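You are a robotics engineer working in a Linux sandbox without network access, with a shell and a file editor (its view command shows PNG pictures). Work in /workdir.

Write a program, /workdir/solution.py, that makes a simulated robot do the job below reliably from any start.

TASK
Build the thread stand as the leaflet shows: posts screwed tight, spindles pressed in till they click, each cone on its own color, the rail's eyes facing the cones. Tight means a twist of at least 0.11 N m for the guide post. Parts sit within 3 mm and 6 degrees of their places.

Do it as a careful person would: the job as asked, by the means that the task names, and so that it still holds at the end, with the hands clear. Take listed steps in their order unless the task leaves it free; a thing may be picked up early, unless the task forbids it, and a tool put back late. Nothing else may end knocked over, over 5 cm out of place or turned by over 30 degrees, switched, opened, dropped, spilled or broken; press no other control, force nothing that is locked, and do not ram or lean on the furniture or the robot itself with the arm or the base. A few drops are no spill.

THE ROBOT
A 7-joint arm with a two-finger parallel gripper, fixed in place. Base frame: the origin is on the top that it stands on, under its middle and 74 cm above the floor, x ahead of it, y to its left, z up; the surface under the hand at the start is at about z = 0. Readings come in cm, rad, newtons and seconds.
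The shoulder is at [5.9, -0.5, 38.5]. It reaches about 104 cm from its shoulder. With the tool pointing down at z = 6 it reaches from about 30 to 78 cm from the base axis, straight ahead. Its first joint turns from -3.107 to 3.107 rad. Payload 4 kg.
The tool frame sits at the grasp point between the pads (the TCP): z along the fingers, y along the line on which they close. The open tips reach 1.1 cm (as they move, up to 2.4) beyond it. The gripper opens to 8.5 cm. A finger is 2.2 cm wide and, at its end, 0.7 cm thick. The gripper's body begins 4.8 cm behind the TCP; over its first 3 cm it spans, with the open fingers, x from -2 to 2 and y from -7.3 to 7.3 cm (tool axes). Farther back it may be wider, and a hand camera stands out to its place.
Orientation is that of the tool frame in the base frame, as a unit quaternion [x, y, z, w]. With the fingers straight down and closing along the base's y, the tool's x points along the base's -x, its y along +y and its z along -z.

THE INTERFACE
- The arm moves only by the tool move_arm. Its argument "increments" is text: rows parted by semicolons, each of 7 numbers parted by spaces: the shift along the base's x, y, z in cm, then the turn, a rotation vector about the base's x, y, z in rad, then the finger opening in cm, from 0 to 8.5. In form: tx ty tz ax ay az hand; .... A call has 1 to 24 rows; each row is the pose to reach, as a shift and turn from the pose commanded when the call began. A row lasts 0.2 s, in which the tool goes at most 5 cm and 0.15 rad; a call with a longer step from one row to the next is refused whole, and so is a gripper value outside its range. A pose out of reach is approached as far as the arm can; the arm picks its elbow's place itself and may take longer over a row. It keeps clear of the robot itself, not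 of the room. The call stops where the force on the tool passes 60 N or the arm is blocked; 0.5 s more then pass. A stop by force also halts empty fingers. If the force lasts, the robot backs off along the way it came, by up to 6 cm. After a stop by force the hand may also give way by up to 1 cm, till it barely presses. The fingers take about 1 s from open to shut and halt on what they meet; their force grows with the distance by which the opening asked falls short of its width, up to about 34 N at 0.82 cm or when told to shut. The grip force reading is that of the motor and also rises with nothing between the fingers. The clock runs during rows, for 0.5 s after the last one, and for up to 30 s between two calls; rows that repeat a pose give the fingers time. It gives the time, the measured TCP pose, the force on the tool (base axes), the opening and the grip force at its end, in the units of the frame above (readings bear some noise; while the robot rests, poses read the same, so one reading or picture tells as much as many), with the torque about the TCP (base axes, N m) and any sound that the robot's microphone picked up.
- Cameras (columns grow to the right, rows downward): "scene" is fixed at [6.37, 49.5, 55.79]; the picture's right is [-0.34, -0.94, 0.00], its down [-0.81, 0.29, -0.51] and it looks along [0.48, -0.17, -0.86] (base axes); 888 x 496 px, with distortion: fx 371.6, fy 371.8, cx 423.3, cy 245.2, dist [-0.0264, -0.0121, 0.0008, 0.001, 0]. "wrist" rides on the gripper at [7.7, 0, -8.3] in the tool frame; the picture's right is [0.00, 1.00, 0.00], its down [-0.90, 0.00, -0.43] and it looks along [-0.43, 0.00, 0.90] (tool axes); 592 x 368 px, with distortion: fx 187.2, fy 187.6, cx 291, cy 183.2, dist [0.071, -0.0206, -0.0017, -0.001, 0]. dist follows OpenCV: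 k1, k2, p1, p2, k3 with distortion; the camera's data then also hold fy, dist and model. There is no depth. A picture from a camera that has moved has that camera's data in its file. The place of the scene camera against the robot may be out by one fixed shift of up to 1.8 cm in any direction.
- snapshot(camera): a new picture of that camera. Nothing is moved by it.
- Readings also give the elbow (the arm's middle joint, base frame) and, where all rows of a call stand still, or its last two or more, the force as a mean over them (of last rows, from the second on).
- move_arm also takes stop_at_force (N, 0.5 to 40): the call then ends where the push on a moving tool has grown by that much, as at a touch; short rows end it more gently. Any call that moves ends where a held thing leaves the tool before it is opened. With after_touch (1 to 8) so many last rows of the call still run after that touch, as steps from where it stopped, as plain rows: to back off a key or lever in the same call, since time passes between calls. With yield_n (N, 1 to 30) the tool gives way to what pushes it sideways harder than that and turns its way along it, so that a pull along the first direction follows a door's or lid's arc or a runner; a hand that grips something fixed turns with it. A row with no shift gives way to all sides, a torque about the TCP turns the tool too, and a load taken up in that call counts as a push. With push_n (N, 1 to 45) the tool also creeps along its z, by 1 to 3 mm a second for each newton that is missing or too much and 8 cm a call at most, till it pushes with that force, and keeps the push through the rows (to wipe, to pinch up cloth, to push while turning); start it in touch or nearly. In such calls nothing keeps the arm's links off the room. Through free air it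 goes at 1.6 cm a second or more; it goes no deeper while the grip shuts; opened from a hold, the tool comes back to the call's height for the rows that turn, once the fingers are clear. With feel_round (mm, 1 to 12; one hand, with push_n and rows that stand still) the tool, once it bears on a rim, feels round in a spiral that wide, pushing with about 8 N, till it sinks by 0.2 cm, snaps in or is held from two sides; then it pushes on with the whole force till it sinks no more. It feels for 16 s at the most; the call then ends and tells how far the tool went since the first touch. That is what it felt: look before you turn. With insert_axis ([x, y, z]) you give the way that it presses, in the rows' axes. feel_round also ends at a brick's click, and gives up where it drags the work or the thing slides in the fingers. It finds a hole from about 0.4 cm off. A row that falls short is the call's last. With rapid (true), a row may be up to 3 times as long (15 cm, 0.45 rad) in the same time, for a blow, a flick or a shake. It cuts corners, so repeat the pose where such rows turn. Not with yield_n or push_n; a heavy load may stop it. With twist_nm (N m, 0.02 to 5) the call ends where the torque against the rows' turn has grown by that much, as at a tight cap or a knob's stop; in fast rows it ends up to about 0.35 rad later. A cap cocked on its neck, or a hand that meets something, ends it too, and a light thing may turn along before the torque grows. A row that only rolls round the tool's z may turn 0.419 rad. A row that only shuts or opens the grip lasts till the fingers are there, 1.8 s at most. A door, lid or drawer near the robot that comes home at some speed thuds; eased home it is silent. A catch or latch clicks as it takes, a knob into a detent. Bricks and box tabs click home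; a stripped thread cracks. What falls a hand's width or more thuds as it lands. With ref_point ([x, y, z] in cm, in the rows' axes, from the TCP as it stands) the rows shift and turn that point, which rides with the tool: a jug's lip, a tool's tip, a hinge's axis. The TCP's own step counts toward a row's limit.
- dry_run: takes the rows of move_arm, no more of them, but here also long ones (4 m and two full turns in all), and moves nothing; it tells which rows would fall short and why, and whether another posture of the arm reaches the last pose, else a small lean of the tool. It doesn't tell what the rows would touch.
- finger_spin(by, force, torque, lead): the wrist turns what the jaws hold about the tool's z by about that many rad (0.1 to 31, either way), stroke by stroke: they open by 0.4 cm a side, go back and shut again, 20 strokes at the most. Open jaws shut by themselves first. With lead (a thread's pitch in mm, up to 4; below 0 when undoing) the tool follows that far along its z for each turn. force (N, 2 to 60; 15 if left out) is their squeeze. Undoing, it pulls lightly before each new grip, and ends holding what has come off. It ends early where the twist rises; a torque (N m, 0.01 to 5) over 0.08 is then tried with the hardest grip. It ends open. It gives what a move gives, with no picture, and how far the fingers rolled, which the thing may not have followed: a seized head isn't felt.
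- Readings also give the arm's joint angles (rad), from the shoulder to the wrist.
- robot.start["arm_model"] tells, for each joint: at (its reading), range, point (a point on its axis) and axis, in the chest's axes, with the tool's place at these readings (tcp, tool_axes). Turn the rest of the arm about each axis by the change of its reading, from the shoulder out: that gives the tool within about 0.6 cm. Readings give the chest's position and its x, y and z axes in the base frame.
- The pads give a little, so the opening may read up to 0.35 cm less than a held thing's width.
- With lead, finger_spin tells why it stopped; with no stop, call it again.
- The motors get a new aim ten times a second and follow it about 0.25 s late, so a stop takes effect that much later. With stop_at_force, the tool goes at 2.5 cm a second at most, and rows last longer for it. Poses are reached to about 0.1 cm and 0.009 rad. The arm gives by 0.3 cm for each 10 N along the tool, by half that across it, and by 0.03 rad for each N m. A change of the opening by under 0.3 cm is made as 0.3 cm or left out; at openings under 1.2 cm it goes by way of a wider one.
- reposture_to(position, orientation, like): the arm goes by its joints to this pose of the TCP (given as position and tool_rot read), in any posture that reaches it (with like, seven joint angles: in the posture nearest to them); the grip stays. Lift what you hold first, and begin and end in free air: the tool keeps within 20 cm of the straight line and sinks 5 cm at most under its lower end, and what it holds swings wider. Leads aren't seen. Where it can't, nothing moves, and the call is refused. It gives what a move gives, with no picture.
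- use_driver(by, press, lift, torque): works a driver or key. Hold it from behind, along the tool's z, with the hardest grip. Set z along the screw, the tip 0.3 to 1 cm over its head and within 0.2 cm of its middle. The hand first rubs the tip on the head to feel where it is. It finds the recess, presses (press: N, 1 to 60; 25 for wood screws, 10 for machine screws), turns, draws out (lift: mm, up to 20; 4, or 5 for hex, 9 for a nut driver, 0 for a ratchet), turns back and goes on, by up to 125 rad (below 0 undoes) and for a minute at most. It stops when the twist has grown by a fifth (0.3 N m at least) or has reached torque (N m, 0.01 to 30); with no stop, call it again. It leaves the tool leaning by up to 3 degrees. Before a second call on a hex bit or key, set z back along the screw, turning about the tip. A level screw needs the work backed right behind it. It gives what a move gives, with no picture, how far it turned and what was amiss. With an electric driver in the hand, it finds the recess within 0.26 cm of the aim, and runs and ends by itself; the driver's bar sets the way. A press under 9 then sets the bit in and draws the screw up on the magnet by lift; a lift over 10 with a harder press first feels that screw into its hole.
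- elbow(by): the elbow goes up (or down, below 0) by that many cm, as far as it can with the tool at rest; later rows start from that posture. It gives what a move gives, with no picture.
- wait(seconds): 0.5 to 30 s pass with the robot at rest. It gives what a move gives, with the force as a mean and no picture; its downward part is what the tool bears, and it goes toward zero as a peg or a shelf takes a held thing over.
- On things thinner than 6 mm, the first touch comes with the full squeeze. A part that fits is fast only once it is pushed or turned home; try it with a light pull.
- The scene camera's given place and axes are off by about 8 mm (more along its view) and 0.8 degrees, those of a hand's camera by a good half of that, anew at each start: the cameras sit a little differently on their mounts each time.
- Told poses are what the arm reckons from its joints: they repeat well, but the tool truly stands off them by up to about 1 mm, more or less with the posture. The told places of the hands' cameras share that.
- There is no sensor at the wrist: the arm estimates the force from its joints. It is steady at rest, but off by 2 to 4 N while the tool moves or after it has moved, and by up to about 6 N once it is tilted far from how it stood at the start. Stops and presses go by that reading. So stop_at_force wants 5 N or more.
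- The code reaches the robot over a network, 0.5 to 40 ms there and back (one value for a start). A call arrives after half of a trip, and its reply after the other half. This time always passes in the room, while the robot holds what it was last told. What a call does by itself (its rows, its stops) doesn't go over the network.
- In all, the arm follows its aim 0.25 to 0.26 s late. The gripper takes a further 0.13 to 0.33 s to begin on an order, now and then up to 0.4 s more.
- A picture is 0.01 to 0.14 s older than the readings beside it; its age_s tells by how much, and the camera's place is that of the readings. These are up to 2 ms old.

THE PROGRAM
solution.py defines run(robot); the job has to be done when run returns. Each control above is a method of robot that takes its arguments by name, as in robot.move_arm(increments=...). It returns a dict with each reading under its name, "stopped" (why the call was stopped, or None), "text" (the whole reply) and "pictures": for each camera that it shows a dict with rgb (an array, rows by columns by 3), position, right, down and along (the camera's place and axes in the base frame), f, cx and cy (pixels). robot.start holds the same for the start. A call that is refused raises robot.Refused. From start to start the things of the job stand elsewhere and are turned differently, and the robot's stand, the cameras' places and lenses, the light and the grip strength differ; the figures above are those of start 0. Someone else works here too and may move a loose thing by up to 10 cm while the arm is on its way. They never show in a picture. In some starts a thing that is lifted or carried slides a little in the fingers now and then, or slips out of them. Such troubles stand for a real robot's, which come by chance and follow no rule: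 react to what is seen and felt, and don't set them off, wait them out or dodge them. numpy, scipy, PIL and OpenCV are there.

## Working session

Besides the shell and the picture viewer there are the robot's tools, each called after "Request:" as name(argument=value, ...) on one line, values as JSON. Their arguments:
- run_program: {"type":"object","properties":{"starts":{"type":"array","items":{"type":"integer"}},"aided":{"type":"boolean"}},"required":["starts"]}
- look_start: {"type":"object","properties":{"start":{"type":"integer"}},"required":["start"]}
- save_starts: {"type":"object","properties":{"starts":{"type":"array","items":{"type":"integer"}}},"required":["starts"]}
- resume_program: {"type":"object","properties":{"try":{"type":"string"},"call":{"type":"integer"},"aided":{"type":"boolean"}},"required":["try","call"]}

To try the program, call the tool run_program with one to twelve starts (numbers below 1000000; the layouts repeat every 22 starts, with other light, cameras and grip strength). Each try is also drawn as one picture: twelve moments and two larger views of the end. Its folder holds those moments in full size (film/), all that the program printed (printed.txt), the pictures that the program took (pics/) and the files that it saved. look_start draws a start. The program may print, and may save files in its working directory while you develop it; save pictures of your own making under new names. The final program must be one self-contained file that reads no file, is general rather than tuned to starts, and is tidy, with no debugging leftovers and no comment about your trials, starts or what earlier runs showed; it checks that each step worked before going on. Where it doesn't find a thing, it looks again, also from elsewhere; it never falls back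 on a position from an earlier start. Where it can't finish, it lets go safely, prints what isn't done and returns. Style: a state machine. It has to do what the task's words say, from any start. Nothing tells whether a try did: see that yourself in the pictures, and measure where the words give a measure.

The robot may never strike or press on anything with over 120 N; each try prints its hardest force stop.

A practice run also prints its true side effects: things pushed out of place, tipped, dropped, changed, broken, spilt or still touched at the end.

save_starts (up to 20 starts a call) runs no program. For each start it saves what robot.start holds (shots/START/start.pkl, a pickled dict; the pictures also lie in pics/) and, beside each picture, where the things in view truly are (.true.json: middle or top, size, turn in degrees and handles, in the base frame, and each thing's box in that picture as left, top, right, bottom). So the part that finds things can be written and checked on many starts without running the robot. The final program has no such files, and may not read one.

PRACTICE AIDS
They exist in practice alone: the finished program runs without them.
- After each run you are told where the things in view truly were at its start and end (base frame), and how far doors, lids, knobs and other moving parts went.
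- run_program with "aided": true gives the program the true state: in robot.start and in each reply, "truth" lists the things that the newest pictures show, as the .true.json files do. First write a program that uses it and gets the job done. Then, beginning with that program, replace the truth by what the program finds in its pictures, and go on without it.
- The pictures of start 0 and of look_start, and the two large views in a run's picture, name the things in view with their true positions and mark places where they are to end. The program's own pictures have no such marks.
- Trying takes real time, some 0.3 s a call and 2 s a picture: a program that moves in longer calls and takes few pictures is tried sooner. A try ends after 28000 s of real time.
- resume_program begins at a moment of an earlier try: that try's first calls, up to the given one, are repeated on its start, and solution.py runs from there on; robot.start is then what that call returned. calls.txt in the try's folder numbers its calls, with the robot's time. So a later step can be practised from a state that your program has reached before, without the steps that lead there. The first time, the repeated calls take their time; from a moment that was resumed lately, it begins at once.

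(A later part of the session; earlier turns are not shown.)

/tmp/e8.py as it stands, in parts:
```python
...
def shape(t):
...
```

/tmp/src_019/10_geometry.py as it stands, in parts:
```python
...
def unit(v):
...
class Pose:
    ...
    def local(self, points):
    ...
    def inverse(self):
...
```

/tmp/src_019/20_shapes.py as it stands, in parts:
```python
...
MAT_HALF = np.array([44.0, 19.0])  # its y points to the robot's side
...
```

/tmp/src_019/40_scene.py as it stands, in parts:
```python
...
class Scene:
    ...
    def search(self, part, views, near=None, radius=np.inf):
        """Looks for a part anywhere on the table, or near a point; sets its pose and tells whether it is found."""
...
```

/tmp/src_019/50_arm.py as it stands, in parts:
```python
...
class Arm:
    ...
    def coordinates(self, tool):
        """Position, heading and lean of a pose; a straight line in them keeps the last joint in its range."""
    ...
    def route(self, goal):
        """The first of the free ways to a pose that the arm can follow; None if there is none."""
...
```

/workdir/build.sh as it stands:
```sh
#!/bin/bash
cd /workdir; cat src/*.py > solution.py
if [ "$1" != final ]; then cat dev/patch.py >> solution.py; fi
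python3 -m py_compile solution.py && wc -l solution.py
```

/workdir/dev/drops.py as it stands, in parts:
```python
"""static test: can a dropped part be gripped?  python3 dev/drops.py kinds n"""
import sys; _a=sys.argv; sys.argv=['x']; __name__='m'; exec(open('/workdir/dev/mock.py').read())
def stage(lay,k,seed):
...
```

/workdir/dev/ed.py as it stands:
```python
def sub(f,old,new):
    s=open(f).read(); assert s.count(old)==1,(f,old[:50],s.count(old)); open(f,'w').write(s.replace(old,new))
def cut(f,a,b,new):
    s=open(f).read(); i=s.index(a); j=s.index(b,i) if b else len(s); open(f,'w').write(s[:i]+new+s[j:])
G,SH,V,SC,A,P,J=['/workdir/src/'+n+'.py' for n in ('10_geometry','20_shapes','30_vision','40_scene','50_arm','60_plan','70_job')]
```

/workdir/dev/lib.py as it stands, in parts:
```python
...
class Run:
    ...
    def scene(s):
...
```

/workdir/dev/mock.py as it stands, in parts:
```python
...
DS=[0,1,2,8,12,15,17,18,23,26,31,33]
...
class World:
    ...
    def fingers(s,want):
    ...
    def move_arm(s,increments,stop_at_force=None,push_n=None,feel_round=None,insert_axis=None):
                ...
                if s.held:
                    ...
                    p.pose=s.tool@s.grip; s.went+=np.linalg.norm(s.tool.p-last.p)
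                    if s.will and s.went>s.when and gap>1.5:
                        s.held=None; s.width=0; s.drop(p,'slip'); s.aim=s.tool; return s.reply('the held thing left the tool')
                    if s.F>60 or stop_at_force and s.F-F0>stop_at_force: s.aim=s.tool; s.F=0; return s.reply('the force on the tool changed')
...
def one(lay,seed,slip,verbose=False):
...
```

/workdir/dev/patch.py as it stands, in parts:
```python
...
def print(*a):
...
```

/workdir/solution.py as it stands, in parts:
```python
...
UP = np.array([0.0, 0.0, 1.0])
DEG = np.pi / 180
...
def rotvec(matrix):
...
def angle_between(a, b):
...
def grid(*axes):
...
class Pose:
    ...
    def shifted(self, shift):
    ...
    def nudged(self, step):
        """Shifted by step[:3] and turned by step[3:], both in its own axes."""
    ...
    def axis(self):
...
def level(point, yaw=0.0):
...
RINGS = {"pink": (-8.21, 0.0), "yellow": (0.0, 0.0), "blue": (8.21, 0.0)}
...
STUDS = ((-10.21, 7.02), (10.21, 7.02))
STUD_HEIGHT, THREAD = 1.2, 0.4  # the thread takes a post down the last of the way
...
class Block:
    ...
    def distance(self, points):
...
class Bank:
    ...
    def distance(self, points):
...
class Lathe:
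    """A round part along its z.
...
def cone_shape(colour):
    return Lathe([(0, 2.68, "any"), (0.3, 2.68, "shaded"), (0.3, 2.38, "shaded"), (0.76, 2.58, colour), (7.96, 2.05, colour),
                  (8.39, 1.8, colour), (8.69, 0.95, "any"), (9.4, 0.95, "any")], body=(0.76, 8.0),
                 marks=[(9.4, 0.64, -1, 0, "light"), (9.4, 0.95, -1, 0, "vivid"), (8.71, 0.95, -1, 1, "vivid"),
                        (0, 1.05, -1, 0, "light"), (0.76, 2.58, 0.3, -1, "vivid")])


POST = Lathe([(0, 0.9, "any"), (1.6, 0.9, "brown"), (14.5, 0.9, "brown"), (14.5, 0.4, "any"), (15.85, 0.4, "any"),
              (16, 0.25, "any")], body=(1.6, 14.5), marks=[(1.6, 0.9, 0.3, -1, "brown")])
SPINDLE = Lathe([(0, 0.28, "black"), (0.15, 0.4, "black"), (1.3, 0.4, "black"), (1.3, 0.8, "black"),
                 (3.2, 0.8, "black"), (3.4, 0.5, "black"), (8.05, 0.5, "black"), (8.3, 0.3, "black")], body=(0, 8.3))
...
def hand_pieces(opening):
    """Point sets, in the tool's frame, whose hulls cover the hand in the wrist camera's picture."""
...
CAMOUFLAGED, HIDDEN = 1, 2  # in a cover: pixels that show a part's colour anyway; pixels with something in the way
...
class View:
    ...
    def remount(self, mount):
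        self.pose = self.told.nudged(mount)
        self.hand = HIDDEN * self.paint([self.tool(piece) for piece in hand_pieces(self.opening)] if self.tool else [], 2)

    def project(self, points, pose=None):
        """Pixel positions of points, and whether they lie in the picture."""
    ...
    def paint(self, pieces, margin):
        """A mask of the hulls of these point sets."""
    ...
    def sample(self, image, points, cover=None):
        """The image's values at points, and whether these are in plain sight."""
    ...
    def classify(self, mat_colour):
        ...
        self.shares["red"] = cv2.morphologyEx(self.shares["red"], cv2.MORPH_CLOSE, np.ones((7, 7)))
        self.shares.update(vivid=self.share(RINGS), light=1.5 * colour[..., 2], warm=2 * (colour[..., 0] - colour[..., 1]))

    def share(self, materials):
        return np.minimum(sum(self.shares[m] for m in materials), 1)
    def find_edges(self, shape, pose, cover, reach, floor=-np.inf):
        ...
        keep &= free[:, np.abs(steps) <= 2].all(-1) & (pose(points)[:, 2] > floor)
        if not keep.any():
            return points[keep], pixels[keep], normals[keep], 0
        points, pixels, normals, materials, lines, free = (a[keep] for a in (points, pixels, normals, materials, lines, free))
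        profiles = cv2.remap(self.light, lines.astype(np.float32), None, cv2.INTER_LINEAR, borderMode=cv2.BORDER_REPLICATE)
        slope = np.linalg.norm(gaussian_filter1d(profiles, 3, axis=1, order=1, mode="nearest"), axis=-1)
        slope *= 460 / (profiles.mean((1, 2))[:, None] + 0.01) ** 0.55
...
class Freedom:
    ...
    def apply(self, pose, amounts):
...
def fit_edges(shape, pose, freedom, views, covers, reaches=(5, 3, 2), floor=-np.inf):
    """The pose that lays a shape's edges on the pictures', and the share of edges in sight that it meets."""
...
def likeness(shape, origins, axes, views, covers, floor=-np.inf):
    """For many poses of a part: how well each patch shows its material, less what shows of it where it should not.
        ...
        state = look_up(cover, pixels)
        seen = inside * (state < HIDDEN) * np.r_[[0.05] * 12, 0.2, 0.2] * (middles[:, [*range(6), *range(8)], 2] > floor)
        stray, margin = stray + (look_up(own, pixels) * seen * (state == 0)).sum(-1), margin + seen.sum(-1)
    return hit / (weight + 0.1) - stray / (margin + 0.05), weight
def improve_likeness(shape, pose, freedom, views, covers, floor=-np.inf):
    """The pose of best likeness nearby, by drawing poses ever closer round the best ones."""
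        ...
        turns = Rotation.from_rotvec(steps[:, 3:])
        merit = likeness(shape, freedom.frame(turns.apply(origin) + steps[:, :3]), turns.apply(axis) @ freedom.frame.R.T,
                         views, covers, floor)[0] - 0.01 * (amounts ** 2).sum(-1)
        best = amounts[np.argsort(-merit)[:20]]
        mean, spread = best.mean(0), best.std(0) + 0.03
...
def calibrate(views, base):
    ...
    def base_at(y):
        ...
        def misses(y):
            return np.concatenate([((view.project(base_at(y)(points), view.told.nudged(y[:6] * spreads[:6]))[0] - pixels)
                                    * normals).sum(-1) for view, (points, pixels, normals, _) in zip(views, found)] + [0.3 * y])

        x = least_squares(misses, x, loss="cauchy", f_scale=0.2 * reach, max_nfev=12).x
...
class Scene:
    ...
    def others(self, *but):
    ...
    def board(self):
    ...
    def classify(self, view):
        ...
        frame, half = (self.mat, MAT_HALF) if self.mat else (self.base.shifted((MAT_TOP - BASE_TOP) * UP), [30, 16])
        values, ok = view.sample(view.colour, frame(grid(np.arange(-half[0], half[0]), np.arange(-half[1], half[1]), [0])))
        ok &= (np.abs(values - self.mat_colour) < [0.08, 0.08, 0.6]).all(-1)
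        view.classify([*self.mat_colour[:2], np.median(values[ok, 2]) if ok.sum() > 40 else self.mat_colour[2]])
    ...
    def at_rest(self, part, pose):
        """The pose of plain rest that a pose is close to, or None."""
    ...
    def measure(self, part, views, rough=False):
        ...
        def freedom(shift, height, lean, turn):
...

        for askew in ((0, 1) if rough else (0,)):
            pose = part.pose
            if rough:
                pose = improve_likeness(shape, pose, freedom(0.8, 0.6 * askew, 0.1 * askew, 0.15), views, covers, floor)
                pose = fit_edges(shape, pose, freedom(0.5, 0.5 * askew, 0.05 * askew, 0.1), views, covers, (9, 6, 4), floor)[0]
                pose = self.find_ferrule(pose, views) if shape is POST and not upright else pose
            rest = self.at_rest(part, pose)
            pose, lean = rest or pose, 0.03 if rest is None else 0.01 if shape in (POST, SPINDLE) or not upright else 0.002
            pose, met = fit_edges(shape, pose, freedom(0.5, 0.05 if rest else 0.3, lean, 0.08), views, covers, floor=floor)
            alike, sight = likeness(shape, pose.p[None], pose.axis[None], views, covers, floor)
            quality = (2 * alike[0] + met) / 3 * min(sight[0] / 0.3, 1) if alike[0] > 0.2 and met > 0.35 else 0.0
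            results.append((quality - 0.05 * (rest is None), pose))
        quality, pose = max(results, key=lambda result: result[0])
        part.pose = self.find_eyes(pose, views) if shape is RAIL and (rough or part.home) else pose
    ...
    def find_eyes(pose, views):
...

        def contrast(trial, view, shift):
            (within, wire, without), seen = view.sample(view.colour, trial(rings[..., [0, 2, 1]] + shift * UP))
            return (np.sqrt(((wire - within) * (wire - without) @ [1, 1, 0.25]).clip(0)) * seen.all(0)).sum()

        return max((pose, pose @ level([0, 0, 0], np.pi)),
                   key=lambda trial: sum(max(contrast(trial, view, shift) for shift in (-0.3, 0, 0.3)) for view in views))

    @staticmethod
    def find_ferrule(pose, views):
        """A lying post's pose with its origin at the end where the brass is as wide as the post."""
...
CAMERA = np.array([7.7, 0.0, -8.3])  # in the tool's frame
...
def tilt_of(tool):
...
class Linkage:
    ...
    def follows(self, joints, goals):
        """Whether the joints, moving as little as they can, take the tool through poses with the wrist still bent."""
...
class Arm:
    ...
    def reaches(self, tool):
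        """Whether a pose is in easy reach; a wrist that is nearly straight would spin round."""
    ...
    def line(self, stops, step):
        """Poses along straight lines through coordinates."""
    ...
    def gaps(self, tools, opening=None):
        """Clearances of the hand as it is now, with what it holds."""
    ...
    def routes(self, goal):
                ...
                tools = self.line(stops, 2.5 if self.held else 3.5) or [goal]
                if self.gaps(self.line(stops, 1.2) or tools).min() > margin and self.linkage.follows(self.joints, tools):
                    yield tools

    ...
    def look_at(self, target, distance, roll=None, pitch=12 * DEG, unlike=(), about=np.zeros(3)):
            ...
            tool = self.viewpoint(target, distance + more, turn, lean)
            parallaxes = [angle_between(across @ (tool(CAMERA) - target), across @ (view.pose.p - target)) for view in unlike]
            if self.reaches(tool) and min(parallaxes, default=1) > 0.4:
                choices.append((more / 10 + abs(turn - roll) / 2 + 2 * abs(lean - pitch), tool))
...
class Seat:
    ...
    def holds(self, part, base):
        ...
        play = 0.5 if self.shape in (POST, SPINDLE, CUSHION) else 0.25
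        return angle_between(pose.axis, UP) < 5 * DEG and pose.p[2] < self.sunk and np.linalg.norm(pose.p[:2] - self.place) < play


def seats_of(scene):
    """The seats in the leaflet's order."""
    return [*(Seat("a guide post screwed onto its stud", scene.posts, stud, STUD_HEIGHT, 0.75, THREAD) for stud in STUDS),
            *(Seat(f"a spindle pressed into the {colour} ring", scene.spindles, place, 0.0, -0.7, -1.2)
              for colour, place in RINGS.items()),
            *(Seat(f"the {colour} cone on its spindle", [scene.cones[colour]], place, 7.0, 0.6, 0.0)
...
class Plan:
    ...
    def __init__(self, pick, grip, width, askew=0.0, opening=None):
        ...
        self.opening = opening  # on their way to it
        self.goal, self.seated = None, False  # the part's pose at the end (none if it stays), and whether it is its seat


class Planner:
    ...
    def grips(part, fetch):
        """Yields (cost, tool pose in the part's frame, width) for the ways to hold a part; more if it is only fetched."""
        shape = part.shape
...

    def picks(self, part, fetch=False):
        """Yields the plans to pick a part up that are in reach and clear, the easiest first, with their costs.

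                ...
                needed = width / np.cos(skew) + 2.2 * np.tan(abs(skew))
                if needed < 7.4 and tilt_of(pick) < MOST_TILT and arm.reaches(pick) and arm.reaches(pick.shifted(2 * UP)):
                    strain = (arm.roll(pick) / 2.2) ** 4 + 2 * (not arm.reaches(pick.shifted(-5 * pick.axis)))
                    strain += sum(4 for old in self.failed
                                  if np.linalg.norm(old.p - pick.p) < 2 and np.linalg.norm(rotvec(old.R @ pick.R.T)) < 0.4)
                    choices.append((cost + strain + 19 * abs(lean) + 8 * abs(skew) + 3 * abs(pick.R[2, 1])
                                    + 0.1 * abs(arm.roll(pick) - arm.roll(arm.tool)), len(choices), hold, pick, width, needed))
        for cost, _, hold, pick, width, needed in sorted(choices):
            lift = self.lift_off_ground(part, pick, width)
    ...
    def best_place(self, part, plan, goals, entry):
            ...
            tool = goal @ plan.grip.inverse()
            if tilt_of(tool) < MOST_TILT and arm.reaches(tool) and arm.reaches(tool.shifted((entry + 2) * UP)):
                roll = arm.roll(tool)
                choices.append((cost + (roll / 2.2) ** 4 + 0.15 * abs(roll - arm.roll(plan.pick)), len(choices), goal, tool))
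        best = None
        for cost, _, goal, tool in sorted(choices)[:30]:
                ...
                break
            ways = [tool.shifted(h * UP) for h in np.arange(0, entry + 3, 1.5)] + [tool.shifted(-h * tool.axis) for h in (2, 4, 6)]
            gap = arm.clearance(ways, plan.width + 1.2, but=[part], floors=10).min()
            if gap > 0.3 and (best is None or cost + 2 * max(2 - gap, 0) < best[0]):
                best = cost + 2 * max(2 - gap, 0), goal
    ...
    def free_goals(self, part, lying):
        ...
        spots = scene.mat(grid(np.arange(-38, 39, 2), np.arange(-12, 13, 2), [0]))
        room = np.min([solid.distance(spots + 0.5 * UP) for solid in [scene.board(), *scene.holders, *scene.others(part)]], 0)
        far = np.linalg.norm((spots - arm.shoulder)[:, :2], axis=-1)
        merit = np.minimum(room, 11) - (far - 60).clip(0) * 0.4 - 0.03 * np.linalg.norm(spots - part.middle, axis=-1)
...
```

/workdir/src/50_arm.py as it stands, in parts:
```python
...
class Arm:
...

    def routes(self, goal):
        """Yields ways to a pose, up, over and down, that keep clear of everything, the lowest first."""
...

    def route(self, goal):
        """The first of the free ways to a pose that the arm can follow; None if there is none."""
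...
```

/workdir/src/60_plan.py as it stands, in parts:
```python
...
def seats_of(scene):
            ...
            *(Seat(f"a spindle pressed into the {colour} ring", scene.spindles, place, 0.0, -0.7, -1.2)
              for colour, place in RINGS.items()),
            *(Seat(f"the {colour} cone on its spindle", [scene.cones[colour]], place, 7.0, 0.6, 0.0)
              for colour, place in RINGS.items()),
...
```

```bash
cd /workdir; cat > /tmp/e.py <<'EOF'
exec(open('/workdir/dev/ed.py').read())
sub(SH,'''    return Lathe([(0, 2.68, "any"), (0.3, 2.68, "shaded"), (0.3, 2.38, "shaded"), (0.76, 2.58, colour), (7.96, 2.05, colour),
                  (8.39, 1.8, colour), (8.69, 0.95, "any"), (9.4, 0.95, "any")], body=(0.76, 8.0),
''','''    return Lathe([(0, 2.68, "any"), (0.3, 2.68, "shaded"), (0.3, 2.38, "shaded"), (0.76, 2.58, colour),
                  (7.96, 2.05, colour), (8.39, 1.8, colour), (8.69, 0.95, "any"), (9.4, 0.95, "any")], body=(0.76, 8.0),
''')
sub(V,'''        self.hand = HIDDEN * self.paint([self.tool(piece) for piece in hand_pieces(self.opening)] if self.tool else [], 2)
''','''        pieces = [self.tool(piece) for piece in hand_pieces(self.opening)] if self.tool else []
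        self.hand = HIDDEN * self.paint(pieces, 2)
''')
sub(V,'''        self.shares.update(vivid=self.share(RINGS), light=1.5 * colour[..., 2], warm=2 * (colour[..., 0] - colour[..., 1]))
''','''        self.shares.update(vivid=self.share(RINGS), light=1.5 * colour[..., 2],
                           warm=2 * (colour[..., 0] - colour[..., 1]))
''')
sub(V,'''        if not keep.any():
            return points[keep], pixels[keep], normals[keep], 0
        points, pixels, normals, materials, lines, free = (a[keep] for a in (points, pixels, normals, materials, lines, free))
        profiles = cv2.remap(self.light, lines.astype(np.float32), None, cv2.INTER_LINEAR, borderMode=cv2.BORDER_REPLICATE)
''','''        points, pixels, normals = points[keep], pixels[keep], normals[keep]
        if not keep.any():
            return points, pixels, normals, 0
        materials, lines, free = materials[keep], lines[keep], free[keep]
        profiles = cv2.remap(self.light, np.float32(lines), None, cv2.INTER_LINEAR, borderMode=cv2.BORDER_REPLICATE)
''')
sub(V,'''        seen = inside * (state < HIDDEN) * np.r_[[0.05] * 12, 0.2, 0.2] * (middles[:, [*range(6), *range(8)], 2] > floor)
''','''        above = middles[:, [*range(6), *range(8)], 2] > floor
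        seen = inside * (state < HIDDEN) * above * np.r_[[0.05] * 12, 0.2, 0.2]
''')
sub(V,'''        merit = likeness(shape, freedom.frame(turns.apply(origin) + steps[:, :3]), turns.apply(axis) @ freedom.frame.R.T,
                         views, covers, floor)[0] - 0.01 * (amounts ** 2).sum(-1)
''','''        origins, axes = freedom.frame(turns.apply(origin) + steps[:, :3]), turns.apply(axis) @ freedom.frame.R.T
        merit = likeness(shape, origins, axes, views, covers, floor)[0] - 0.01 * (amounts ** 2).sum(-1)
''')
sub(V,'''            return np.concatenate([((view.project(base_at(y)(points), view.told.nudged(y[:6] * spreads[:6]))[0] - pixels)
                                    * normals).sum(-1) for view, (points, pixels, normals, _) in zip(views, found)] + [0.3 * y])
''','''            board, mount = base_at(y), y[:6] * spreads[:6]
            return np.concatenate([((view.project(board(points), view.told.nudged(mount))[0] - pixels) * normals).sum(-1)
                                   for view, (points, pixels, normals, _) in zip(views, found)] + [0.3 * y])
''')
sub(V,'''            board, mount = base_at(y), y[:6] * spreads[:6]
            return np.concatenate([((view.project(board(points), view.told.nudged(mount))[0] - pixels) * normals).sum(-1)
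''','''            pose, mount = base_at(y), y[:6] * spreads[:6]
            return np.concatenate([((view.project(pose(points), view.told.nudged(mount))[0] - pixels) * normals).sum(-1)
''')
sub(SC,'''        values, ok = view.sample(view.colour, frame(grid(np.arange(-half[0], half[0]), np.arange(-half[1], half[1]), [0])))
''','''        values, ok = view.sample(view.colour, frame(grid(*(np.arange(-h, h) for h in half), [0])))
''')
cut(SC,'''        for askew in ((0, 1) if rough else (0,)):''','''            alike, sight = likeness(shape, pose.p[None], pose.axis[None], views, covers, floor)
            quality''','''        for askew in ((0, 1) if rough else (0,)):
            pose = part.pose
            if rough:
                loose = freedom(0.8, 0.6 * askew, 0.1 * askew, 0.15)
                pose = improve_likeness(shape, pose, loose, views, covers, floor)
                loose = freedom(0.5, 0.5 * askew, 0.05 * askew, 0.1)
                pose = fit_edges(shape, pose, loose, views, covers, (9, 6, 4), floor)[0]
                pose = self.find_ferrule(pose, views) if shape is POST and not upright else pose
            rest = self.at_rest(part, pose)
            pose, wobble = rest or pose, 0.01 if shape in (POST, SPINDLE) or not upright else 0.002
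            tight = freedom(0.5, 0.05, wobble, 0.08) if rest else freedom(0.5, 0.3, 0.03, 0.08)
            pose, met = fit_edges(shape, pose, tight, views, covers, floor=floor)
''')
sub(SC,'''        def contrast(trial, view, shift):
            (within, wire, without), seen = view.sample(view.colour, trial(rings[..., [0, 2, 1]] + shift * UP))
            return (np.sqrt(((wire - within) * (wire - without) @ [1, 1, 0.25]).clip(0)) * seen.all(0)).sum()

        return max((pose, pose @ level([0, 0, 0], np.pi)),
                   key=lambda trial: sum(max(contrast(trial, view, shift) for shift in (-0.3, 0, 0.3)) for view in views))
''','''        def contrast(trial, view, shift):
            (within, wire, without), seen = view.sample(view.colour, trial(rings[..., [0, 2, 1]] + shift * UP))
            return (np.sqrt(((wire - within) * (wire - without) @ [1, 1, 0.25]).clip(0)) * seen.all(0)).sum()

        def evidence(trial):
            return sum(max(contrast(trial, view, shift) for shift in (-0.3, 0, 0.3)) for view in views)

        return max((pose, pose @ level([0, 0, 0], np.pi)), key=evidence)
''')
sub(A,'''                if self.gaps(self.line(stops, 1.2) or tools).min() > margin and self.linkage.follows(self.joints, tools):
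''','''                clear = self.gaps(self.line(stops, 1.2) or tools).min() > margin
                if clear and self.linkage.follows(self.joints, tools):
''')
sub(A,'''            parallaxes = [angle_between(across @ (tool(CAMERA) - target), across @ (view.pose.p - target)) for view in unlike]
''','''            sight = across @ (tool(CAMERA) - target)
            parallaxes = [angle_between(sight, across @ (view.pose.p - target)) for view in unlike]
''')
sub(P,'''        return angle_between(pose.axis, UP) < 5 * DEG and pose.p[2] < self.sunk and np.linalg.norm(pose.p[:2] - self.place) < play
''','''        centred = np.linalg.norm(pose.p[:2] - self.place) < play
        return centred and pose.p[2] < self.sunk and angle_between(pose.axis, UP) < 5 * DEG
''')
sub(P,'''    return [*(Seat("a guide post screwed onto its stud", scene.posts, stud, STUD_HEIGHT, 0.75, THREAD) for stud in STUDS),
''','''    return [*(Seat("a guide post screwed onto its stud", scene.posts, stud, STUD_HEIGHT, 0.75, THREAD)
              for stud in STUDS),
''')
sub(P,'''        self.goal, self.seated = None, False  # the part's pose at the end (none if it stays), and whether it is its seat
''','''        self.goal = None  # the part's pose at the end; none if it stays where it is
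        self.seated = False  # whether that is in its seat
''')
sub(P,'''"""Yields (cost, tool pose in the part's frame, width) for the ways to hold a part; more if it is only fetched."""''',
 '''"""Yields (cost, tool pose in the part's frame, width) for each way to hold a part; more just to fetch it."""''')
sub(P,'''                if needed < 7.4 and tilt_of(pick) < MOST_TILT and arm.reaches(pick) and arm.reaches(pick.shifted(2 * UP)):
                    strain = (arm.roll(pick) / 2.2) ** 4 + 2 * (not arm.reaches(pick.shifted(-5 * pick.axis)))
                    strain += sum(4 for old in self.failed
                                  if np.linalg.norm(old.p - pick.p) < 2 and np.linalg.norm(rotvec(old.R @ pick.R.T)) < 0.4)
                    choices.append((cost + strain + 19 * abs(lean) + 8 * abs(skew) + 3 * abs(pick.R[2, 1])
                                    + 0.1 * abs(arm.roll(pick) - arm.roll(arm.tool)), len(choices), hold, pick, width, needed))
''','''                if needed < 7.4 and self.workable(pick, 2):
                    total = cost + self.strain(pick) + 19 * abs(lean) + 8 * abs(skew)
                    choices.append((total, len(choices), hold, pick, width, needed))
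''')
sub(P,'''    def picks(self, part, fetch=False):
''','''    def workable(self, tool, rise):
        """Whether the arm can work at a tool pose, and rise from it so far."""
        return tilt_of(tool) < MOST_TILT and self.arm.reaches(tool) and self.arm.reaches(tool.shifted(rise * UP))

    def strain(self, pick):
        """How awkward a pick is for the arm, and how like those that have failed."""
        arm, roll = self.arm, self.arm.roll(pick)
        failures = sum(np.linalg.norm(old.p - pick.p) < 2 and np.linalg.norm(rotvec(old.R @ pick.R.T)) < 0.4
                       for old in self.failed)
        return ((roll / 2.2) ** 4 + 0.1 * abs(roll - arm.roll(arm.tool)) + 3 * abs(pick.R[2, 1])
                + 2 * (not arm.reaches(pick.shifted(-5 * pick.axis))) + 4 * failures)

    def picks(self, part, fetch=False):
''')
sub(P,'''            if tilt_of(tool) < MOST_TILT and arm.reaches(tool) and arm.reaches(tool.shifted((entry + 2) * UP)):
                roll = arm.roll(tool)
                choices.append((cost + (roll / 2.2) ** 4 + 0.15 * abs(roll - arm.roll(plan.pick)), len(choices), goal, tool))
''','''            if self.workable(tool, entry + 2):
                roll = arm.roll(tool)
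                total = cost + (roll / 2.2) ** 4 + 0.15 * abs(roll - arm.roll(plan.pick))
                choices.append((total, len(choices), goal, tool))
''')
sub(P,'''            ways = [tool.shifted(h * UP) for h in np.arange(0, entry + 3, 1.5)] + [tool.shifted(-h * tool.axis) for h in (2, 4, 6)]
''','''            ways = [tool.shifted(h * UP) for h in np.arange(0, entry + 3, 1.5)]
            ways += [tool.shifted(-back * tool.axis) for back in (2, 4, 6)]
''')
sub(P,'''        room = np.min([solid.distance(spots + 0.5 * UP) for solid in [scene.board(), *scene.holders, *scene.others(part)]], 0)
''','''        solids = [scene.board(), *scene.holders, *scene.others(part)]
        room = np.min([solid.distance(spots + 0.5 * UP) for solid in solids], 0)
''')
EOF
python3 /tmp/e.py; awk 'length>120{print FILENAME":"FNR": "$0}' src/*.py; ./build.sh final; python3 -m pyflakes solution.py 2>&1 | head
```

```text
1933 solution.py
python3.13: No module named pyflakes
```

```bash
cd /workdir; cat > /tmp/e.py <<'EOF'
exec(open('/workdir/dev/ed.py').read())
M='/workdir/dev/mock.py'
sub(M,'''                    if s.will and s.went>s.when and gap>1.5:
''','''                    if s.will and s.went>s.when and gap>1.5 and s.rng.random()<SLIDE:
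                        s.will=False; d=min(s.rng.uniform(.5,3.2),gap-.1,3.2 if p.shape in (POST,SPINDLE) or 'cone' in p.name else .8)
                        s.grip=s.tool.inverse()@p.pose.shifted(-d*UP); p.pose=s.tool@s.grip; s.events.append(f'slide {p.name} {d:.1f}')
                    if s.will and s.went>s.when and gap>1.5:
''')
sub(M,'W=None\n','W=None\nimport os; SLIDE=float(os.environ.get("SLIDE",0))\n')
EOF
python3 /tmp/e.py; export OMP_NUM_THREADS=1; (time python3 dev/mock.py all 0 0 > /tmp/m0.txt 2>&1) 2>&1 | grep real & (SLIDE=1 python3 dev/mock.py all 2 0.7 > /tmp/m1.txt 2>&1); wait; grep -E "RESULT|BUG" /tmp/m0.txt | cut -c1-200; grep -E "RESULT|BUG" /tmp/m1.txt | cut -c1-330
```

```text
real	1m13.969s
RESULT 0 0 OK gap (0.27, 'ground', 218) dry 35 q6 0.29 []
RESULT 1 0 OK gap (0.09, 'ground', 250) dry 43 q6 0.35 []
RESULT 2 0 OK gap (0.15, 'ground', 247) dry 42 q6 0.35 []
RESULT 8 0 OK gap (0.07, 'ground', 212) dry 35 q6 0.43 []
RESULT 12 0 OK gap (0.29, 'ground', 212) dry 35 q6 0.26 []
RESULT 15 0 OK gap (0.11, 'ground', 237) dry 40 q6 0.44 []
RESULT 17 0 OK gap (0.18, 'ground', 254) dry 42 q6 0.22 []
RESULT 18 0 OK gap (0.18, 'ground', 239) dry 40 q6 0.44 []
RESULT 23 0 OK gap (0.25, 'ground', 251) dry 43 q6 0.31 []
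RESULT 26 0 OK gap (0.2, 'ground', 214) dry 35 q6 0.38 []
RESULT 31 0 OK gap (0.09, 'ground', 234) dry 39 q6 0.40 []
RESULT 33 0 OK gap (0.22, 'ground', 189) dry 43 q6 0.41 []
RESULT 0 2 OK gap (0.38, 'ground', 216) dry 35 q6 0.29 ['slide guide post 0.7', 'slide guide post 2.8', 'slide spindle 2.2', 'slide spindle 1.7', 'slide blue cone 2.7', 'slide pincushion 0.8', 'slide rail 0.8']
RESULT 1 2 OK gap (-0.47, 'spindle', 60) dry 44 q6 0.35 ['slide guide post 1.5', 'slide guide post 3.2', 'slide spindle 2.6', 'slide spindle 2.0', 'slide spindle 3.2', 'slide pink cone 0.9', 'slide pink cone 2.8', 'slide yellow cone 1.7', 'slide blue cone 1.6', 'slide pincushion 0.8', 'slide rail 0.8']
RESULT 2 2 OK gap (-0.09, 'spindle', 173) dry 42 q6 0.38 ['slide guide post 1.1', 'slide spindle 1.8', 'slide spindle 0.8', 'slide spindle 1.4', 'slide pink cone 0.5', 'slide yellow cone 1.8', 'slide blue cone 2.0', 'slide rail 0.8']
RESULT 8 2 OK gap (-0.13, 'spindle', 43) dry 35 q6 0.43 ['slide guide post 2.3', 'slide spindle 3.1', 'slide pink cone 0.8', 'slide yellow cone 1.5', 'slide blue cone 0.6', 'slide rail 0.8']
RESULT 12 2 OK gap (0.14, 'spindle', 43) dry 35 q6 0.27 ['slide guide post 2.0', 'slide guide post 1.8', 'slide spindle 2.2', 'slide spindle 2.6', 'slide pink cone 1.3', 'slide blue cone 1.8', 'slide rail 0.8']
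RESULT 15 2 OK gap (-0.15, 'spindle', 140) dry 40 q6 0.45 ['slide spindle 1.6', 'slide pink cone 2.2', 'slide yellow cone 2.1', 'slide rail 0.8']
RESULT 17 2 OK gap (-0.5, 'spindle', 159) dry 42 q6 0.22 ['slide guide post 2.8', 'slide guide post 1.2', 'slide spindle 0.9', 'slide yellow cone 3.0', 'slide blue cone 2.0', 'slide pincushion 0.8', 'slide rail 0.8']
RESULT 18 2 OK gap (0.24, 'ground', 239) dry 40 q6 0.44 ['slide guide post 2.6', 'slide spindle 2.4', 'slide yellow cone 1.9', 'slide rail 0.8']
RESULT 23 2 OK gap (0.15, 'ground', 154) dry 44 q6 0.30 ['slide guide post 2.6', 'slide guide post 1.4', 'slide spindle 3.1', 'slide spindle 2.1', 'slide spindle 1.5', 'slide pink cone 1.5', 'slide yellow cone 1.1']
RESULT 26 2 OK gap (0.14, 'ground', 216) dry 35 q6 0.38 ['slide guide post 1.7', 'slide guide post 2.2', 'slide spindle 1.9', 'slide spindle 2.7', 'slide yellow cone 1.0', 'slide blue cone 0.6']
RESULT 31 2 OK gap (-0.38, 'spindle', 42) dry 39 q6 0.40 ['slide guide post 2.5', 'slide spindle 0.6', 'slide spindle 0.8', 'slide pink cone 1.1', 'slide yellow cone 3.0', 'slide blue cone 1.6', 'slide rail 0.8']
RESULT 33 2 OK gap (0.2, 'ground', 183) dry 43 q6 0.41 ['slide guide post 1.0', 'slide spindle 3.1', 'slide blue cone 1.7', 'slide pincushion 0.7', 'slide rail 0.8']
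```

```bash
cd /workdir; python3 - <<'EOF'
import re,glob,numpy as np
for f in sorted(glob.glob('runs/01[89]_start*/trace.txt')):
    part=''
    for l in open(f):
        if l.startswith('=='): part=l.strip()
        m=re.search(r'held #(\d+) q=([\d.-]+) slid \[(.*?)\] \[(.*?)\](.*)',l)
        if m:
            s=np.array(m.group(3).split(),float); r=np.array(m.group(4).split(),float)
            if np.linalg.norm(s)>0.4 or np.linalg.norm(r)>3 or float(m.group(2))<0.5: print(f.split('/')[1],part.split(' q=')[0][3:],'q',m.group(2),s,r,m.group(5)[m.group(5).find('err'):])
EOF
```

```text
018_start0 align #188 t=552 spindle q 0.78 [ 0.14  0.14 -0.38] [-0.07  0.03  0.16] err [ 0.06 -0.37  0.18] tilt 0.3/0
018_start15 align #92 t=250 guide post q 0.64 [-1.04  0.09  1.09] [ 0.15  6.   -0.05] err [-0.76 -0.36 -1.13] tilt 5.9/1
018_start15 align #96 t=252 guide post q 0.71 [ 0.52  0.04 -0.55] [ 0.19 -2.96 -0.01] err [-0.31 -0.28 -0.54] tilt 3.0/6
018_start15 sink #222 t=546 blue cone q 0.57 [ 0.2  -0.03  0.63] [0.98 5.01 0.02] err [-0.14  0.15  0.13] tilt 4.5/0
018_start5 put_down #93 t=260 guide post q 0.49 [-0.08 -0.01  0.03] [ 0.15 -8.22  0.04] err [-0.11 -0.23 -0.79] tilt 97.8/75 yaw -2.2/-54.0
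018_start5 align #118 t=293 guide post q 0.33 [ 0.02 -0.01  0.13] [0.02 0.42 0.08] err [0.11 0.03 0.19] tilt 0.4/180
018_start5 align #165 t=345 guide post q 0.69 [-0.01  0.06  3.57] [-0.1  -6.99  0.02] err [-0.19 -0.46 -3.12] tilt 6.8/176
018_start5 align #295 t=461 guide post q 0.72 [-0.16  0.   -0.34] [ 0.38 -4.58  0.14] err [-0.21 -0.34  0.1 ] tilt 4.9/1
019_start1 align #43 t=93 guide post q 0.68 [-0.15 -0.03  2.63] [ 0.36 -1.9  -0.  ] err [-0.03 -0.26 -0.59] tilt 1.7/1
019_start7 put_down #62 t=231 guide post q 0.53 [-2.58  0.35  2.58] [ -0.33 -27.36   0.13] err [-4.36 -0.59  0.39] tilt 27.0/31
```

```bash
cd /workdir; for s in 1 5 8 13; do echo "--- $s"; grep -n -B3 -A22 "slipped" runs/019_start$s/trace.txt | cut -c1-170 | grep -v "base True\|base False"; done
```

```text
--- 1
186-   #172 move_a {'stop_a': 12} [23.58, 60.88, 3.75] F [-3.5, 1.4, 0.2] w 6.45   
187-== carry #173 t=522 pink cone q=[-0.7  1.1 -0.1  0.9  1.8]
188-   #176 move_a {} [23.59, 60.76, 17.28] F [-2.0, 2.0, 0.2] w 1.11 stopped in row 6: the held thing left the tool; the commande  
189:!! carry: the pink cone slipped out of the fingers
190-== recover #176 t=524 pink cone q=[-0.7  1.1 -0.1  1.   1.7]
191-== let_down #176 t=524 pink cone q=[-0.7  1.1 -0.1  1.   1.7]
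192-== inspect #178 t=527 pink cone q=[-0.7  1.1 -0.1  1.   1.7]
194-   measure #185 pink cone q=0.86 at [20.91 62.    3.55] err [ 0.01 -0.1   0.05] tilt 94.3/94 yaw -28.6/-131.0
195-   measure #188 pink cone q=0.88 at [20.92 62.    3.53] err [ 0.02 -0.1   0.03] tilt 94.1/94 yaw -28.5/-131.0
196-== choose #188 t=538 pink cone q=[-0.   0.7  0.   1.5 -0. ]
197-== make_plan #188 t=538 pink cone q=[-0.   0.7  0.   1.5 -0. ]
198-   plan roll 132 tilt 44 hold [0.   0.37 6.3 ] -> seated True [47.44 34.02  3.87] roll 37 tilt 50
199-== approach #188 t=538 pink cone q=[-0.   0.7  0.   1.5 -0. ]
201-   measure #192 pink cone q=0.87 at [20.95 62.01  3.57] err [ 0.05 -0.09  0.07] tilt 94.2/94 yaw -28.5/-131.0
202-== grip #192 t=545 pink cone q=[-0.9  1.1  0.2  1.   1.7]
203-   #194 move_a {'stop_a': 12} [22.31, 61.18, 3.77] F [-2.3, -0.4, 0.2] w 6.45   
204-== carry #195 t=551 pink cone q=[-0.9  1.1  0.2  0.9  1.7]
205-== align #199 t=559 pink cone q=[-0.   0.8  0.6  1.8  0.7]
206-   held #200 q=0.78 slid [ 0.03 -0.04  0.09] [ 0.04  0.09 -0.01] at [47.49 33.94 17.31] err [-0.01  0.04  0.01] tilt 0.3/0
208-== sink #201 t=560 pink cone q=[-0.   0.8  0.6  1.7  0.7]
209-   #202 move_a {'stop_a': 9} [47.31, 34.66, 10.31] F [3.2, -0.6, -1.2] w 4.67 stopped in row 23: the force on the tool changed by as much   
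210-   sunk -> release h=0.07 off [ 0.02 -0.12]
211-== release #202 t=566 pink cone q=[-0.   0.8  0.6  1.7  0.6]
--- 5
184-   #157 move_a {'stop_a': 12} [19.33, 48.0, 7.56] F [-0.5, -2.6, 0.8] w 6.44   
185-== carry #158 t=482 yellow cone q=[-0.2  1.7  0.3  0.6 -1.1]
186-   #161 move_a {} [25.44, 46.7, 28.9] F [-0.5, -2.6, -1.2] w 3.23 stopped in row 11: the held thing left the tool; the command thud 
187:!! carry: the yellow cone slipped out of the fingers
188-== recover #161 t=486 yellow cone q=[-0.3  1.5  0.2  1.1 -0.9]
189-== let_down #161 t=486 yellow cone q=[-0.3  1.5  0.2  1.1 -0.9]
190-== inspect #163 t=488 yellow cone q=[-0.3  1.5  0.2  1.1 -0.9]
192-   measure #170 yellow cone q=0.00 at [26.01 47.16  6.  ] err [ 6.51 -9.34  2.5 ] tilt 0.0/94
193-   search yellow cone True at [19.64 56.58  3.54] err [0.14 0.08 0.04] tilt 94.5/94 yaw 94.5/-163.0
194-   measure #173 yellow cone q=0.92 at [19.63 56.57  3.54] err [0.13 0.07 0.04] tilt 94.4/94 yaw 94.4/-163.0
195-== choose #173 t=497 yellow cone q=[ 0.2  1.5  0.5  0.7 -1.9]
196-== make_plan #173 t=497 yellow cone q=[ 0.2  1.5  0.5  0.7 -1.9]
197-   plan roll 14 tilt 5 hold [0.   0.31 6.3 ] -> seated False [21.82 58.97  3.94] roll 93 tilt 4
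198-== approach #173 t=497 yellow cone q=[ 0.2  1.5  0.5  0.7 -1.9]
200-   measure #177 yellow cone q=0.85 at [19.6  56.6   3.57] err [0.1  0.1  0.07] tilt 94.1/94 yaw 94.3/-163.0
201-== grip #177 t=505 yellow cone q=[-0.6  1.1  0.6  1.1 -0.1]
202-   #179 move_a {'stop_a': 12} [19.46, 58.12, 3.75] F [-0.2, -0.3, 0.0] w 6.4   
203-== carry #180 t=511 yellow cone q=[-0.5  1.1  0.6  1.  -0.1]
204-== put_down #183 t=516 yellow cone q=[-0.8  1.3  1.   1.   1.1]
205-   held #184 q=0.82 slid [-0.09  0.05 -0.04] [ 0.31 -0.51  0.21] at [17.26 59.03  5.45] err [0.06 0.03 0.15] tilt 94.5/94 yaw 179.6/-78.0
206-   #186 move_a {'stop_a': 7} [15.59, 58.93, 3.76] F [0.1, -1.4, 2.3] w 4.52 stopped in row 9: the force on the tool changed by as much a  
207-== inspect #188 t=522 yellow cone q=[-0.8  1.3  1.   1.   1.1]
209-   measure #195 yellow cone q=0.86 at [17.39 58.99  3.56] err [0.09 0.09 0.06] tilt 94.5/94 yaw 180.0/-77.0
--
297-   #271 move_a {'stop_a': 12} [48.52, 56.13, 4.05] F [1.5, -3.0, 0.3] w 4.24   
298-== carry #272 t=644 rail q=[ 0.1  0.8 -0.1  1.  -1.7]
299-   #273 move_a {} [48.5, 56.12, 5.96] F [1.5, -1.9, -1.4] w 0.0 stopped in row 2: the held thing left the tool; the commande  
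300:!! carry: the rail slipped out of the fingers
301-== recover #273 t=645 rail q=[ 0.1  0.8 -0.1  1.  -1.7]
302-== let_down #273 t=645 rail q=[ 0.1  0.8 -0.1  1.  -1.7]
303-== inspect #275 t=647 rail q=[ 0.1  0.8 -0.1  1.  -1.7]
305-   measure #282 rail q=0.96 at [52.07 54.56  1.97] err [ 0.17  0.06 -0.03] tilt 90.1/0 yaw 134.8/135.0
306-   measure #282 rail q=0.96 at [52.07 54.56  1.99] err [ 0.17  0.06 -0.01] tilt 90.1/0 yaw 134.8/135.0
307-== choose #282 t=652 rail q=[ 0.   0.8 -0.2  1.2 -1.8]
308-== make_plan #282 t=652 rail q=[ 0.   0.8 -0.2  1.2 -1.8]
309-   plan roll -99 tilt 5 hold [-0.  -2.1 15.3] -> seated True [47.73 29.26 19.03] roll -98 tilt 0
310-== approach #282 t=652 rail q=[ 0.   0.8 -0.2  1.2 -1.8]
312-   measure #286 rail q=0.93 at [52.04 54.46  2.01] err [ 0.14 -0.04  0.01] tilt 90.0/0 yaw 134.8/135.0
313-== grip #286 t=656 rail q=[ 0.1  0.8 -0.1  1.  -1.7]
314-   #288 move_a {'stop_a': 12} [48.57, 56.24, 3.96] F [-0.3, -1.1, 0.4] w 4.16   
315-== carry #289 t=661 rail q=[ 0.1  0.8 -0.1  1.  -1.7]
316-== align #292 t=666 rail q=[ 0.1  1.5 -0.1  1.  -1.7]
317-   held #293 q=0.88 slid [-0.02 -0.09  0.11] [-0.01 -1.06  0.07] at [40.36 38.24 22.3 ] err [ 0.16  0.04 -0.1 ] tilt 89.2/4 yaw 134.3/134.0
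319-== mount_rail #293 t=666 rail q=[ 0.1  1.5 -0.1  1.  -1.7]
320-== find_pins #293 t=666 rail q=[ 0.1  1.5 -0.1  1.  -1.7]
322-   measure #295 guide post q=0.43 at [46.82 30.19 11.9 ] err [ 0.12 -0.11  0.  ] tilt 0.4/0
--- 8
183-   #154 move_a {'stop_a': 12} [13.47, 49.18, 7.62] F [-0.5, 0.0, 0.0] w 6.4   
184-== carry #155 t=484 yellow cone q=[-0.3  1.7  0.4  0.6  0.1]
185-   #158 move_a {} [13.45, 49.04, 21.49] F [-0.7, 0.5, -0.3] w 3.16 stopped in row 5: the held thing left the tool; the commande  
186:!! carry: the yellow cone slipped out of the fingers
187-== recover #158 t=487 yellow cone q=[-0.4  1.6  0.3  0.9  0.1]
188-== let_down #158 t=487 yellow cone q=[-0.4  1.6  0.3  0.9  0.1]
189-== inspect #160 t=489 yellow cone q=[-0.4  1.6  0.3  0.9  0.1]
191-   measure #167 yellow cone q=0.90 at [13.47 49.15  5.99] err [ 0.07  0.05 -0.01] tilt 0.0/0
192-== choose #167 t=495 yellow cone q=[-1.   2.1  0.5  0.2  0.9]
193-   #168 elbow {'by': 15} [20.0, 40.12, 16.74] F [0.3, -1.9, 0.3] w 8.5   
194-== make_plan #168 t=500 yellow cone q=[-0.2  2.2 -1.2  0.5  2.5]
195-   plan roll 39 tilt 0 hold [0.  0.  6.3] -> seated True [36.97 44.68  3.93] roll 35 tilt 0
196-== approach #168 t=500 yellow cone q=[-0.2  2.2 -1.2  0.5  2.5]
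198-   measure #172 yellow cone q=0.83 at [13.48 49.13  6.  ] err [ 0.08  0.03 -0.  ] tilt 0.0/0
199-== grip #172 t=504 yellow cone q=[ 0.6  1.7 -0.5  0.9  1.1]
200-   #174 move_a {'stop_a': 12} [13.46, 49.09, 7.56] F [-0.6, -0.4, 1.2] w 6.44   
201-== carry #175 t=510 yellow cone q=[ 0.5  1.7 -0.6  0.7  1.2]
202-== align #178 t=516 yellow cone q=[ 0.7  1.5 -0.6  1.1  1.1]
203-   held #179 q=0.83 slid [ 0.11  0.07 -0.08] [-0.18  0.14 -0.  ] at [37.04 44.74 17.46] err [0.04 0.04 0.06] tilt 0.2/0
205-== sink #180 t=517 yellow cone q=[ 0.7  1.5 -0.6  1.   1.1]
206-   #181 move_a {'stop_a': 9} [36.85, 44.61, 10.2] F [-0.3, -0.1, 0.6] w 4.6 stopped in row 24: the force on the tool changed by as much   
207-   sunk -> release h=0.05 off [ 0.05 -0.05]
208-== release #181 t=523 yellow cone q=[ 0.6  1.5 -0.7  0.9  1.1]
--- 13
32-   #39 move_a {'stop_a': 12} [64.41, 14.11, 14.13] F [-1.8, 2.9, 0.4] w 3.6   
33-== carry #40 t=85 guide post q=[ 0.   1.2 -0.   1.   0.8]
34-   #43 move_a {} [64.39, 14.23, 24.55] F [-1.1, 0.3, 1.1] w 0.0 stopped in row 4: the held thing left the tool; the commande  
35:!! carry: the guide post slipped out of the fingers
36-== recover #43 t=88 guide post q=[ 0.   1.1 -0.   1.2  0.8]
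37-== let_down #43 t=88 guide post q=[ 0.   1.1 -0.   1.2  0.8]
38-== inspect #45 t=90 guide post q=[ 0.   1.1 -0.   1.2  0.8]
40-   measure #52 guide post q=0.00 at [64.5  14.18  9.3 ] err [-6.2  -6.22 -0.  ] tilt 2.4/0
41-   search guide post True at [71.41  9.57  2.35] err [-0.09  0.07 -0.15] tilt 99.5/100 yaw -42.0/-130.0
42-   measure #55 guide post q=0.79 at [71.43  9.54  2.36] err [-0.07  0.04 -0.14] tilt 99.4/100 yaw -41.9/-130.0
43-== choose #55 t=100 guide post q=[0.1 0.7 0.1 1.3 1.1]
44-== make_plan #55 t=100 guide post q=[0.1 0.7 0.1 1.3 1.1]
45-   plan roll 43 tilt 1 hold [ 0.   0.  12.8] -> seated True [49.62 28.4   4.24] roll 42 tilt 0
46-== approach #55 t=100 guide post q=[0.1 0.7 0.1 1.3 1.1]
48-   measure #59 guide post q=0.80 at [70.67 20.6   9.29] err [-0.03  0.2  -0.01] tilt 0.4/0
49-== grip #59 t=104 guide post q=[ 0.   0.7 -0.   1.4  0.8]
50-   #61 move_a {'stop_a': 12} [70.63, 20.59, 14.04] F [-2.2, 0.3, 2.1] w 3.56   
51-== carry #62 t=110 guide post q=[ 0.1  0.8 -0.1  1.2  0.8]
52-== align #65 t=115 guide post q=[-0.   1.5  0.   0.9  0.7]
53-   held #66 q=0.79 slid [-0.02 -0.07 -0.01] [-0.1  -0.33 -0.  ] at [49.55 28.43 14.82] err [-0.05  0.13  0.02] tilt 0.3/0
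55-== sink #67 t=116 guide post q=[-0.   1.5  0.   0.9  0.7]
56-   #68 move_a {'stop_a': 9} [49.81, 28.44, 17.1] F [-1.5, 1.0, 0.7] w 1.77 stopped in row 10: the force on the tool changed by as much   
57-   sunk -> screw h=0.47 off [-0.03 -0.04]
```

```bash
cd /workdir; cat > /tmp/hc.py <<'EOF'
import sys; sys.argv=['x']
src=open('/workdir/dev/mock.py').read().split("if __name__")[0]; exec(src)
H={}
f0=Arm.travel
def tr(s,goal,opening=None,tools=None):
    if s.held:
        t=s.route(goal)
        if t: H.setdefault(s.held.name,[]).append((round(max(p.p[2] for p in t)-max(goal.p[2],s.tool.p[2]),1)))
    return f0(s,goal,opening,tools)
Arm.travel=tr
_p=_print; _print=lambda *a,**k:None
for lay in DS: one(lay,0,0)
for k,v in H.items(): _p(k,*[f'{x:.0f}' for x in v])
EOF
OMP_NUM_THREADS=1 python3 /tmp/hc.py
```

```text
guide post 5 5 5 5 5 5 5 5 5 5 5 5 5 15 5 5 5 5 5 5 5 5 5 5
spindle 2 8 2 0 10 8 0 10 8 0 10 8 0 10 8 0 0 8 0 18 8 0 10 8 0 10 8 0 10 8 0 10 8 0 8 0
pink cone 10 5 2 0 0 0 0 0 0 2 2 0 10 0
yellow cone 2 8 0 10 0 10 0 0 8 0 10 10
blue cone 8 0 0 0 0 0 0 0 0 0 0 0 0
pincushion 15 0 -0 0 0 0 0 0 0 0 0 5 0 0
rail 0 0 0 0 0 8 0 0 15 0 0 0 8 0 0
```

```bash
cd /workdir; cat > /tmp/e.py <<'EOF'
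exec(open('/workdir/dev/ed.py').read())
sub(P,'''              for colour, place in RINGS.items()),
            *(Seat(f"the {colour} cone''','''              for colour, place in reversed(RINGS.items())),
            *(Seat(f"the {colour} cone''')
EOF
python3 /tmp/e.py; OMP_NUM_THREADS=1 python3 /tmp/hc.py
```

```text
guide post 5 5 5 5 5 5 5 5 5 5 5 5 5 15 5 5 5 5 5 5 5 5 5 5
spindle 2 8 18 0 10 0 0 10 0 0 10 0 0 10 0 0 0 2 2 18 0 0 10 0 0 10 0 0 10 0 0 8 0 0 0 0
pink cone 10 5 2 0 0 0 0 0 0 2 0 0 10 0
yellow cone 2 8 0 10 0 10 0 0 8 0 10 10
blue cone 8 0 0 0 0 0 0 0 0 0 0 0 0
pincushion 15 0 -0 0 0 0 0 0 0 0 0 5 0 0
rail 0 0 0 0 0 8 0 0 15 0 0 0 8 0 0
```

```bash
cd /workdir; cat > /tmp/e.py <<'EOF'
exec(open('/workdir/dev/ed.py').read())
cut(A,'''    def routes(self, goal):''','''    def route(self, goal):''','''    def crossings(self, a, b):
        """Yields the stops of a way across: straight, turning first or last, unleaning; with a load, round bends."""
        unleaning = [np.r_[a[:4], 0, 0], np.r_[b[:4], 0, 0]]
        for turns in ([], [np.r_[a[:3], b[3:]]], [np.r_[b[:3], a[3:]]], unleaning):
            yield [a, *turns, b]
        aside = np.r_[np.cross(UP, unit(b[:3] - a[:3])), 0, 0, 0]
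        for side, share in grid([-4, 4, -8, 8], [0.5, 0.25, 0.75]) if self.held else ():
            bend = a + share * (b - a) + side * aside
            if (np.abs(self.scene.mat.local(bend[:3])[:2]) < MAT_HALF - 8).all():
                yield [a, bend, b]

    def routes(self, goal):
        """Yields ways to a pose, up, over and down, that keep clear of everything, the lowest first.

        Under a slender part there is room, if it can be had, for it to sag in the fingers.
        """
        start, end = self.coordinates(self.tool), self.coordinates(goal)
        margin = min(1.5, *(self.gaps([self.tool, goal]) - 0.15))
        for sag in (2.0, 0.0) if self.held and self.held.shape.r.max() < 1 else (0.0,):
            for height in [None, *np.arange(max(start[2], end[2]), 44, 2.5)]:
                for across in self.crossings(*(np.r_[c[:2], height or c[2], c[3:]] for c in (start, end))):
                    stops = [start, *across, end]
                    tools = self.line(stops, 2.5 if self.held else 3.5) or [goal]
                    sagged = [tool.shifted(-sag * UP) for tool in self.line(across, 1.2)] if sag else []
                    clear = self.gaps(self.line(stops, 1.2) + sagged or tools).min() > margin
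                    if clear and self.linkage.follows(self.joints, tools):
                        yield tools

''')
EOF
python3 /tmp/e.py; time OMP_NUM_THREADS=1 python3 /tmp/hc.py
```

```text
guide post 2 2 2 5 2 5 2 5 2 5 2 2 2 5 2 5 2 5 2 5 2 5 2 2
spindle 5 10 5 2 2 2 2 2 2 2 2 2 2 2 2 2 2 2 2 2 2 2 2 2 2 2 2 2 2 2 2 2 2 2 2 2
pink cone 0 0 0 0 0 0 0 0 0 0 0 0 8 0
yellow cone 2 0 0 0 0 0 0 0 0 0 0 0
blue cone 8 0 0 0 0 0 0 0 0 0 0 0 0
pincushion 15 0 -0 0 0 0 0 0 0 0 0 0 0 0
rail 2 2 2 2 2 5 2 2 18 2 2 2 5 2 2
real	2m31.256s
user	2m28.108s
sys	0m3.112s
```

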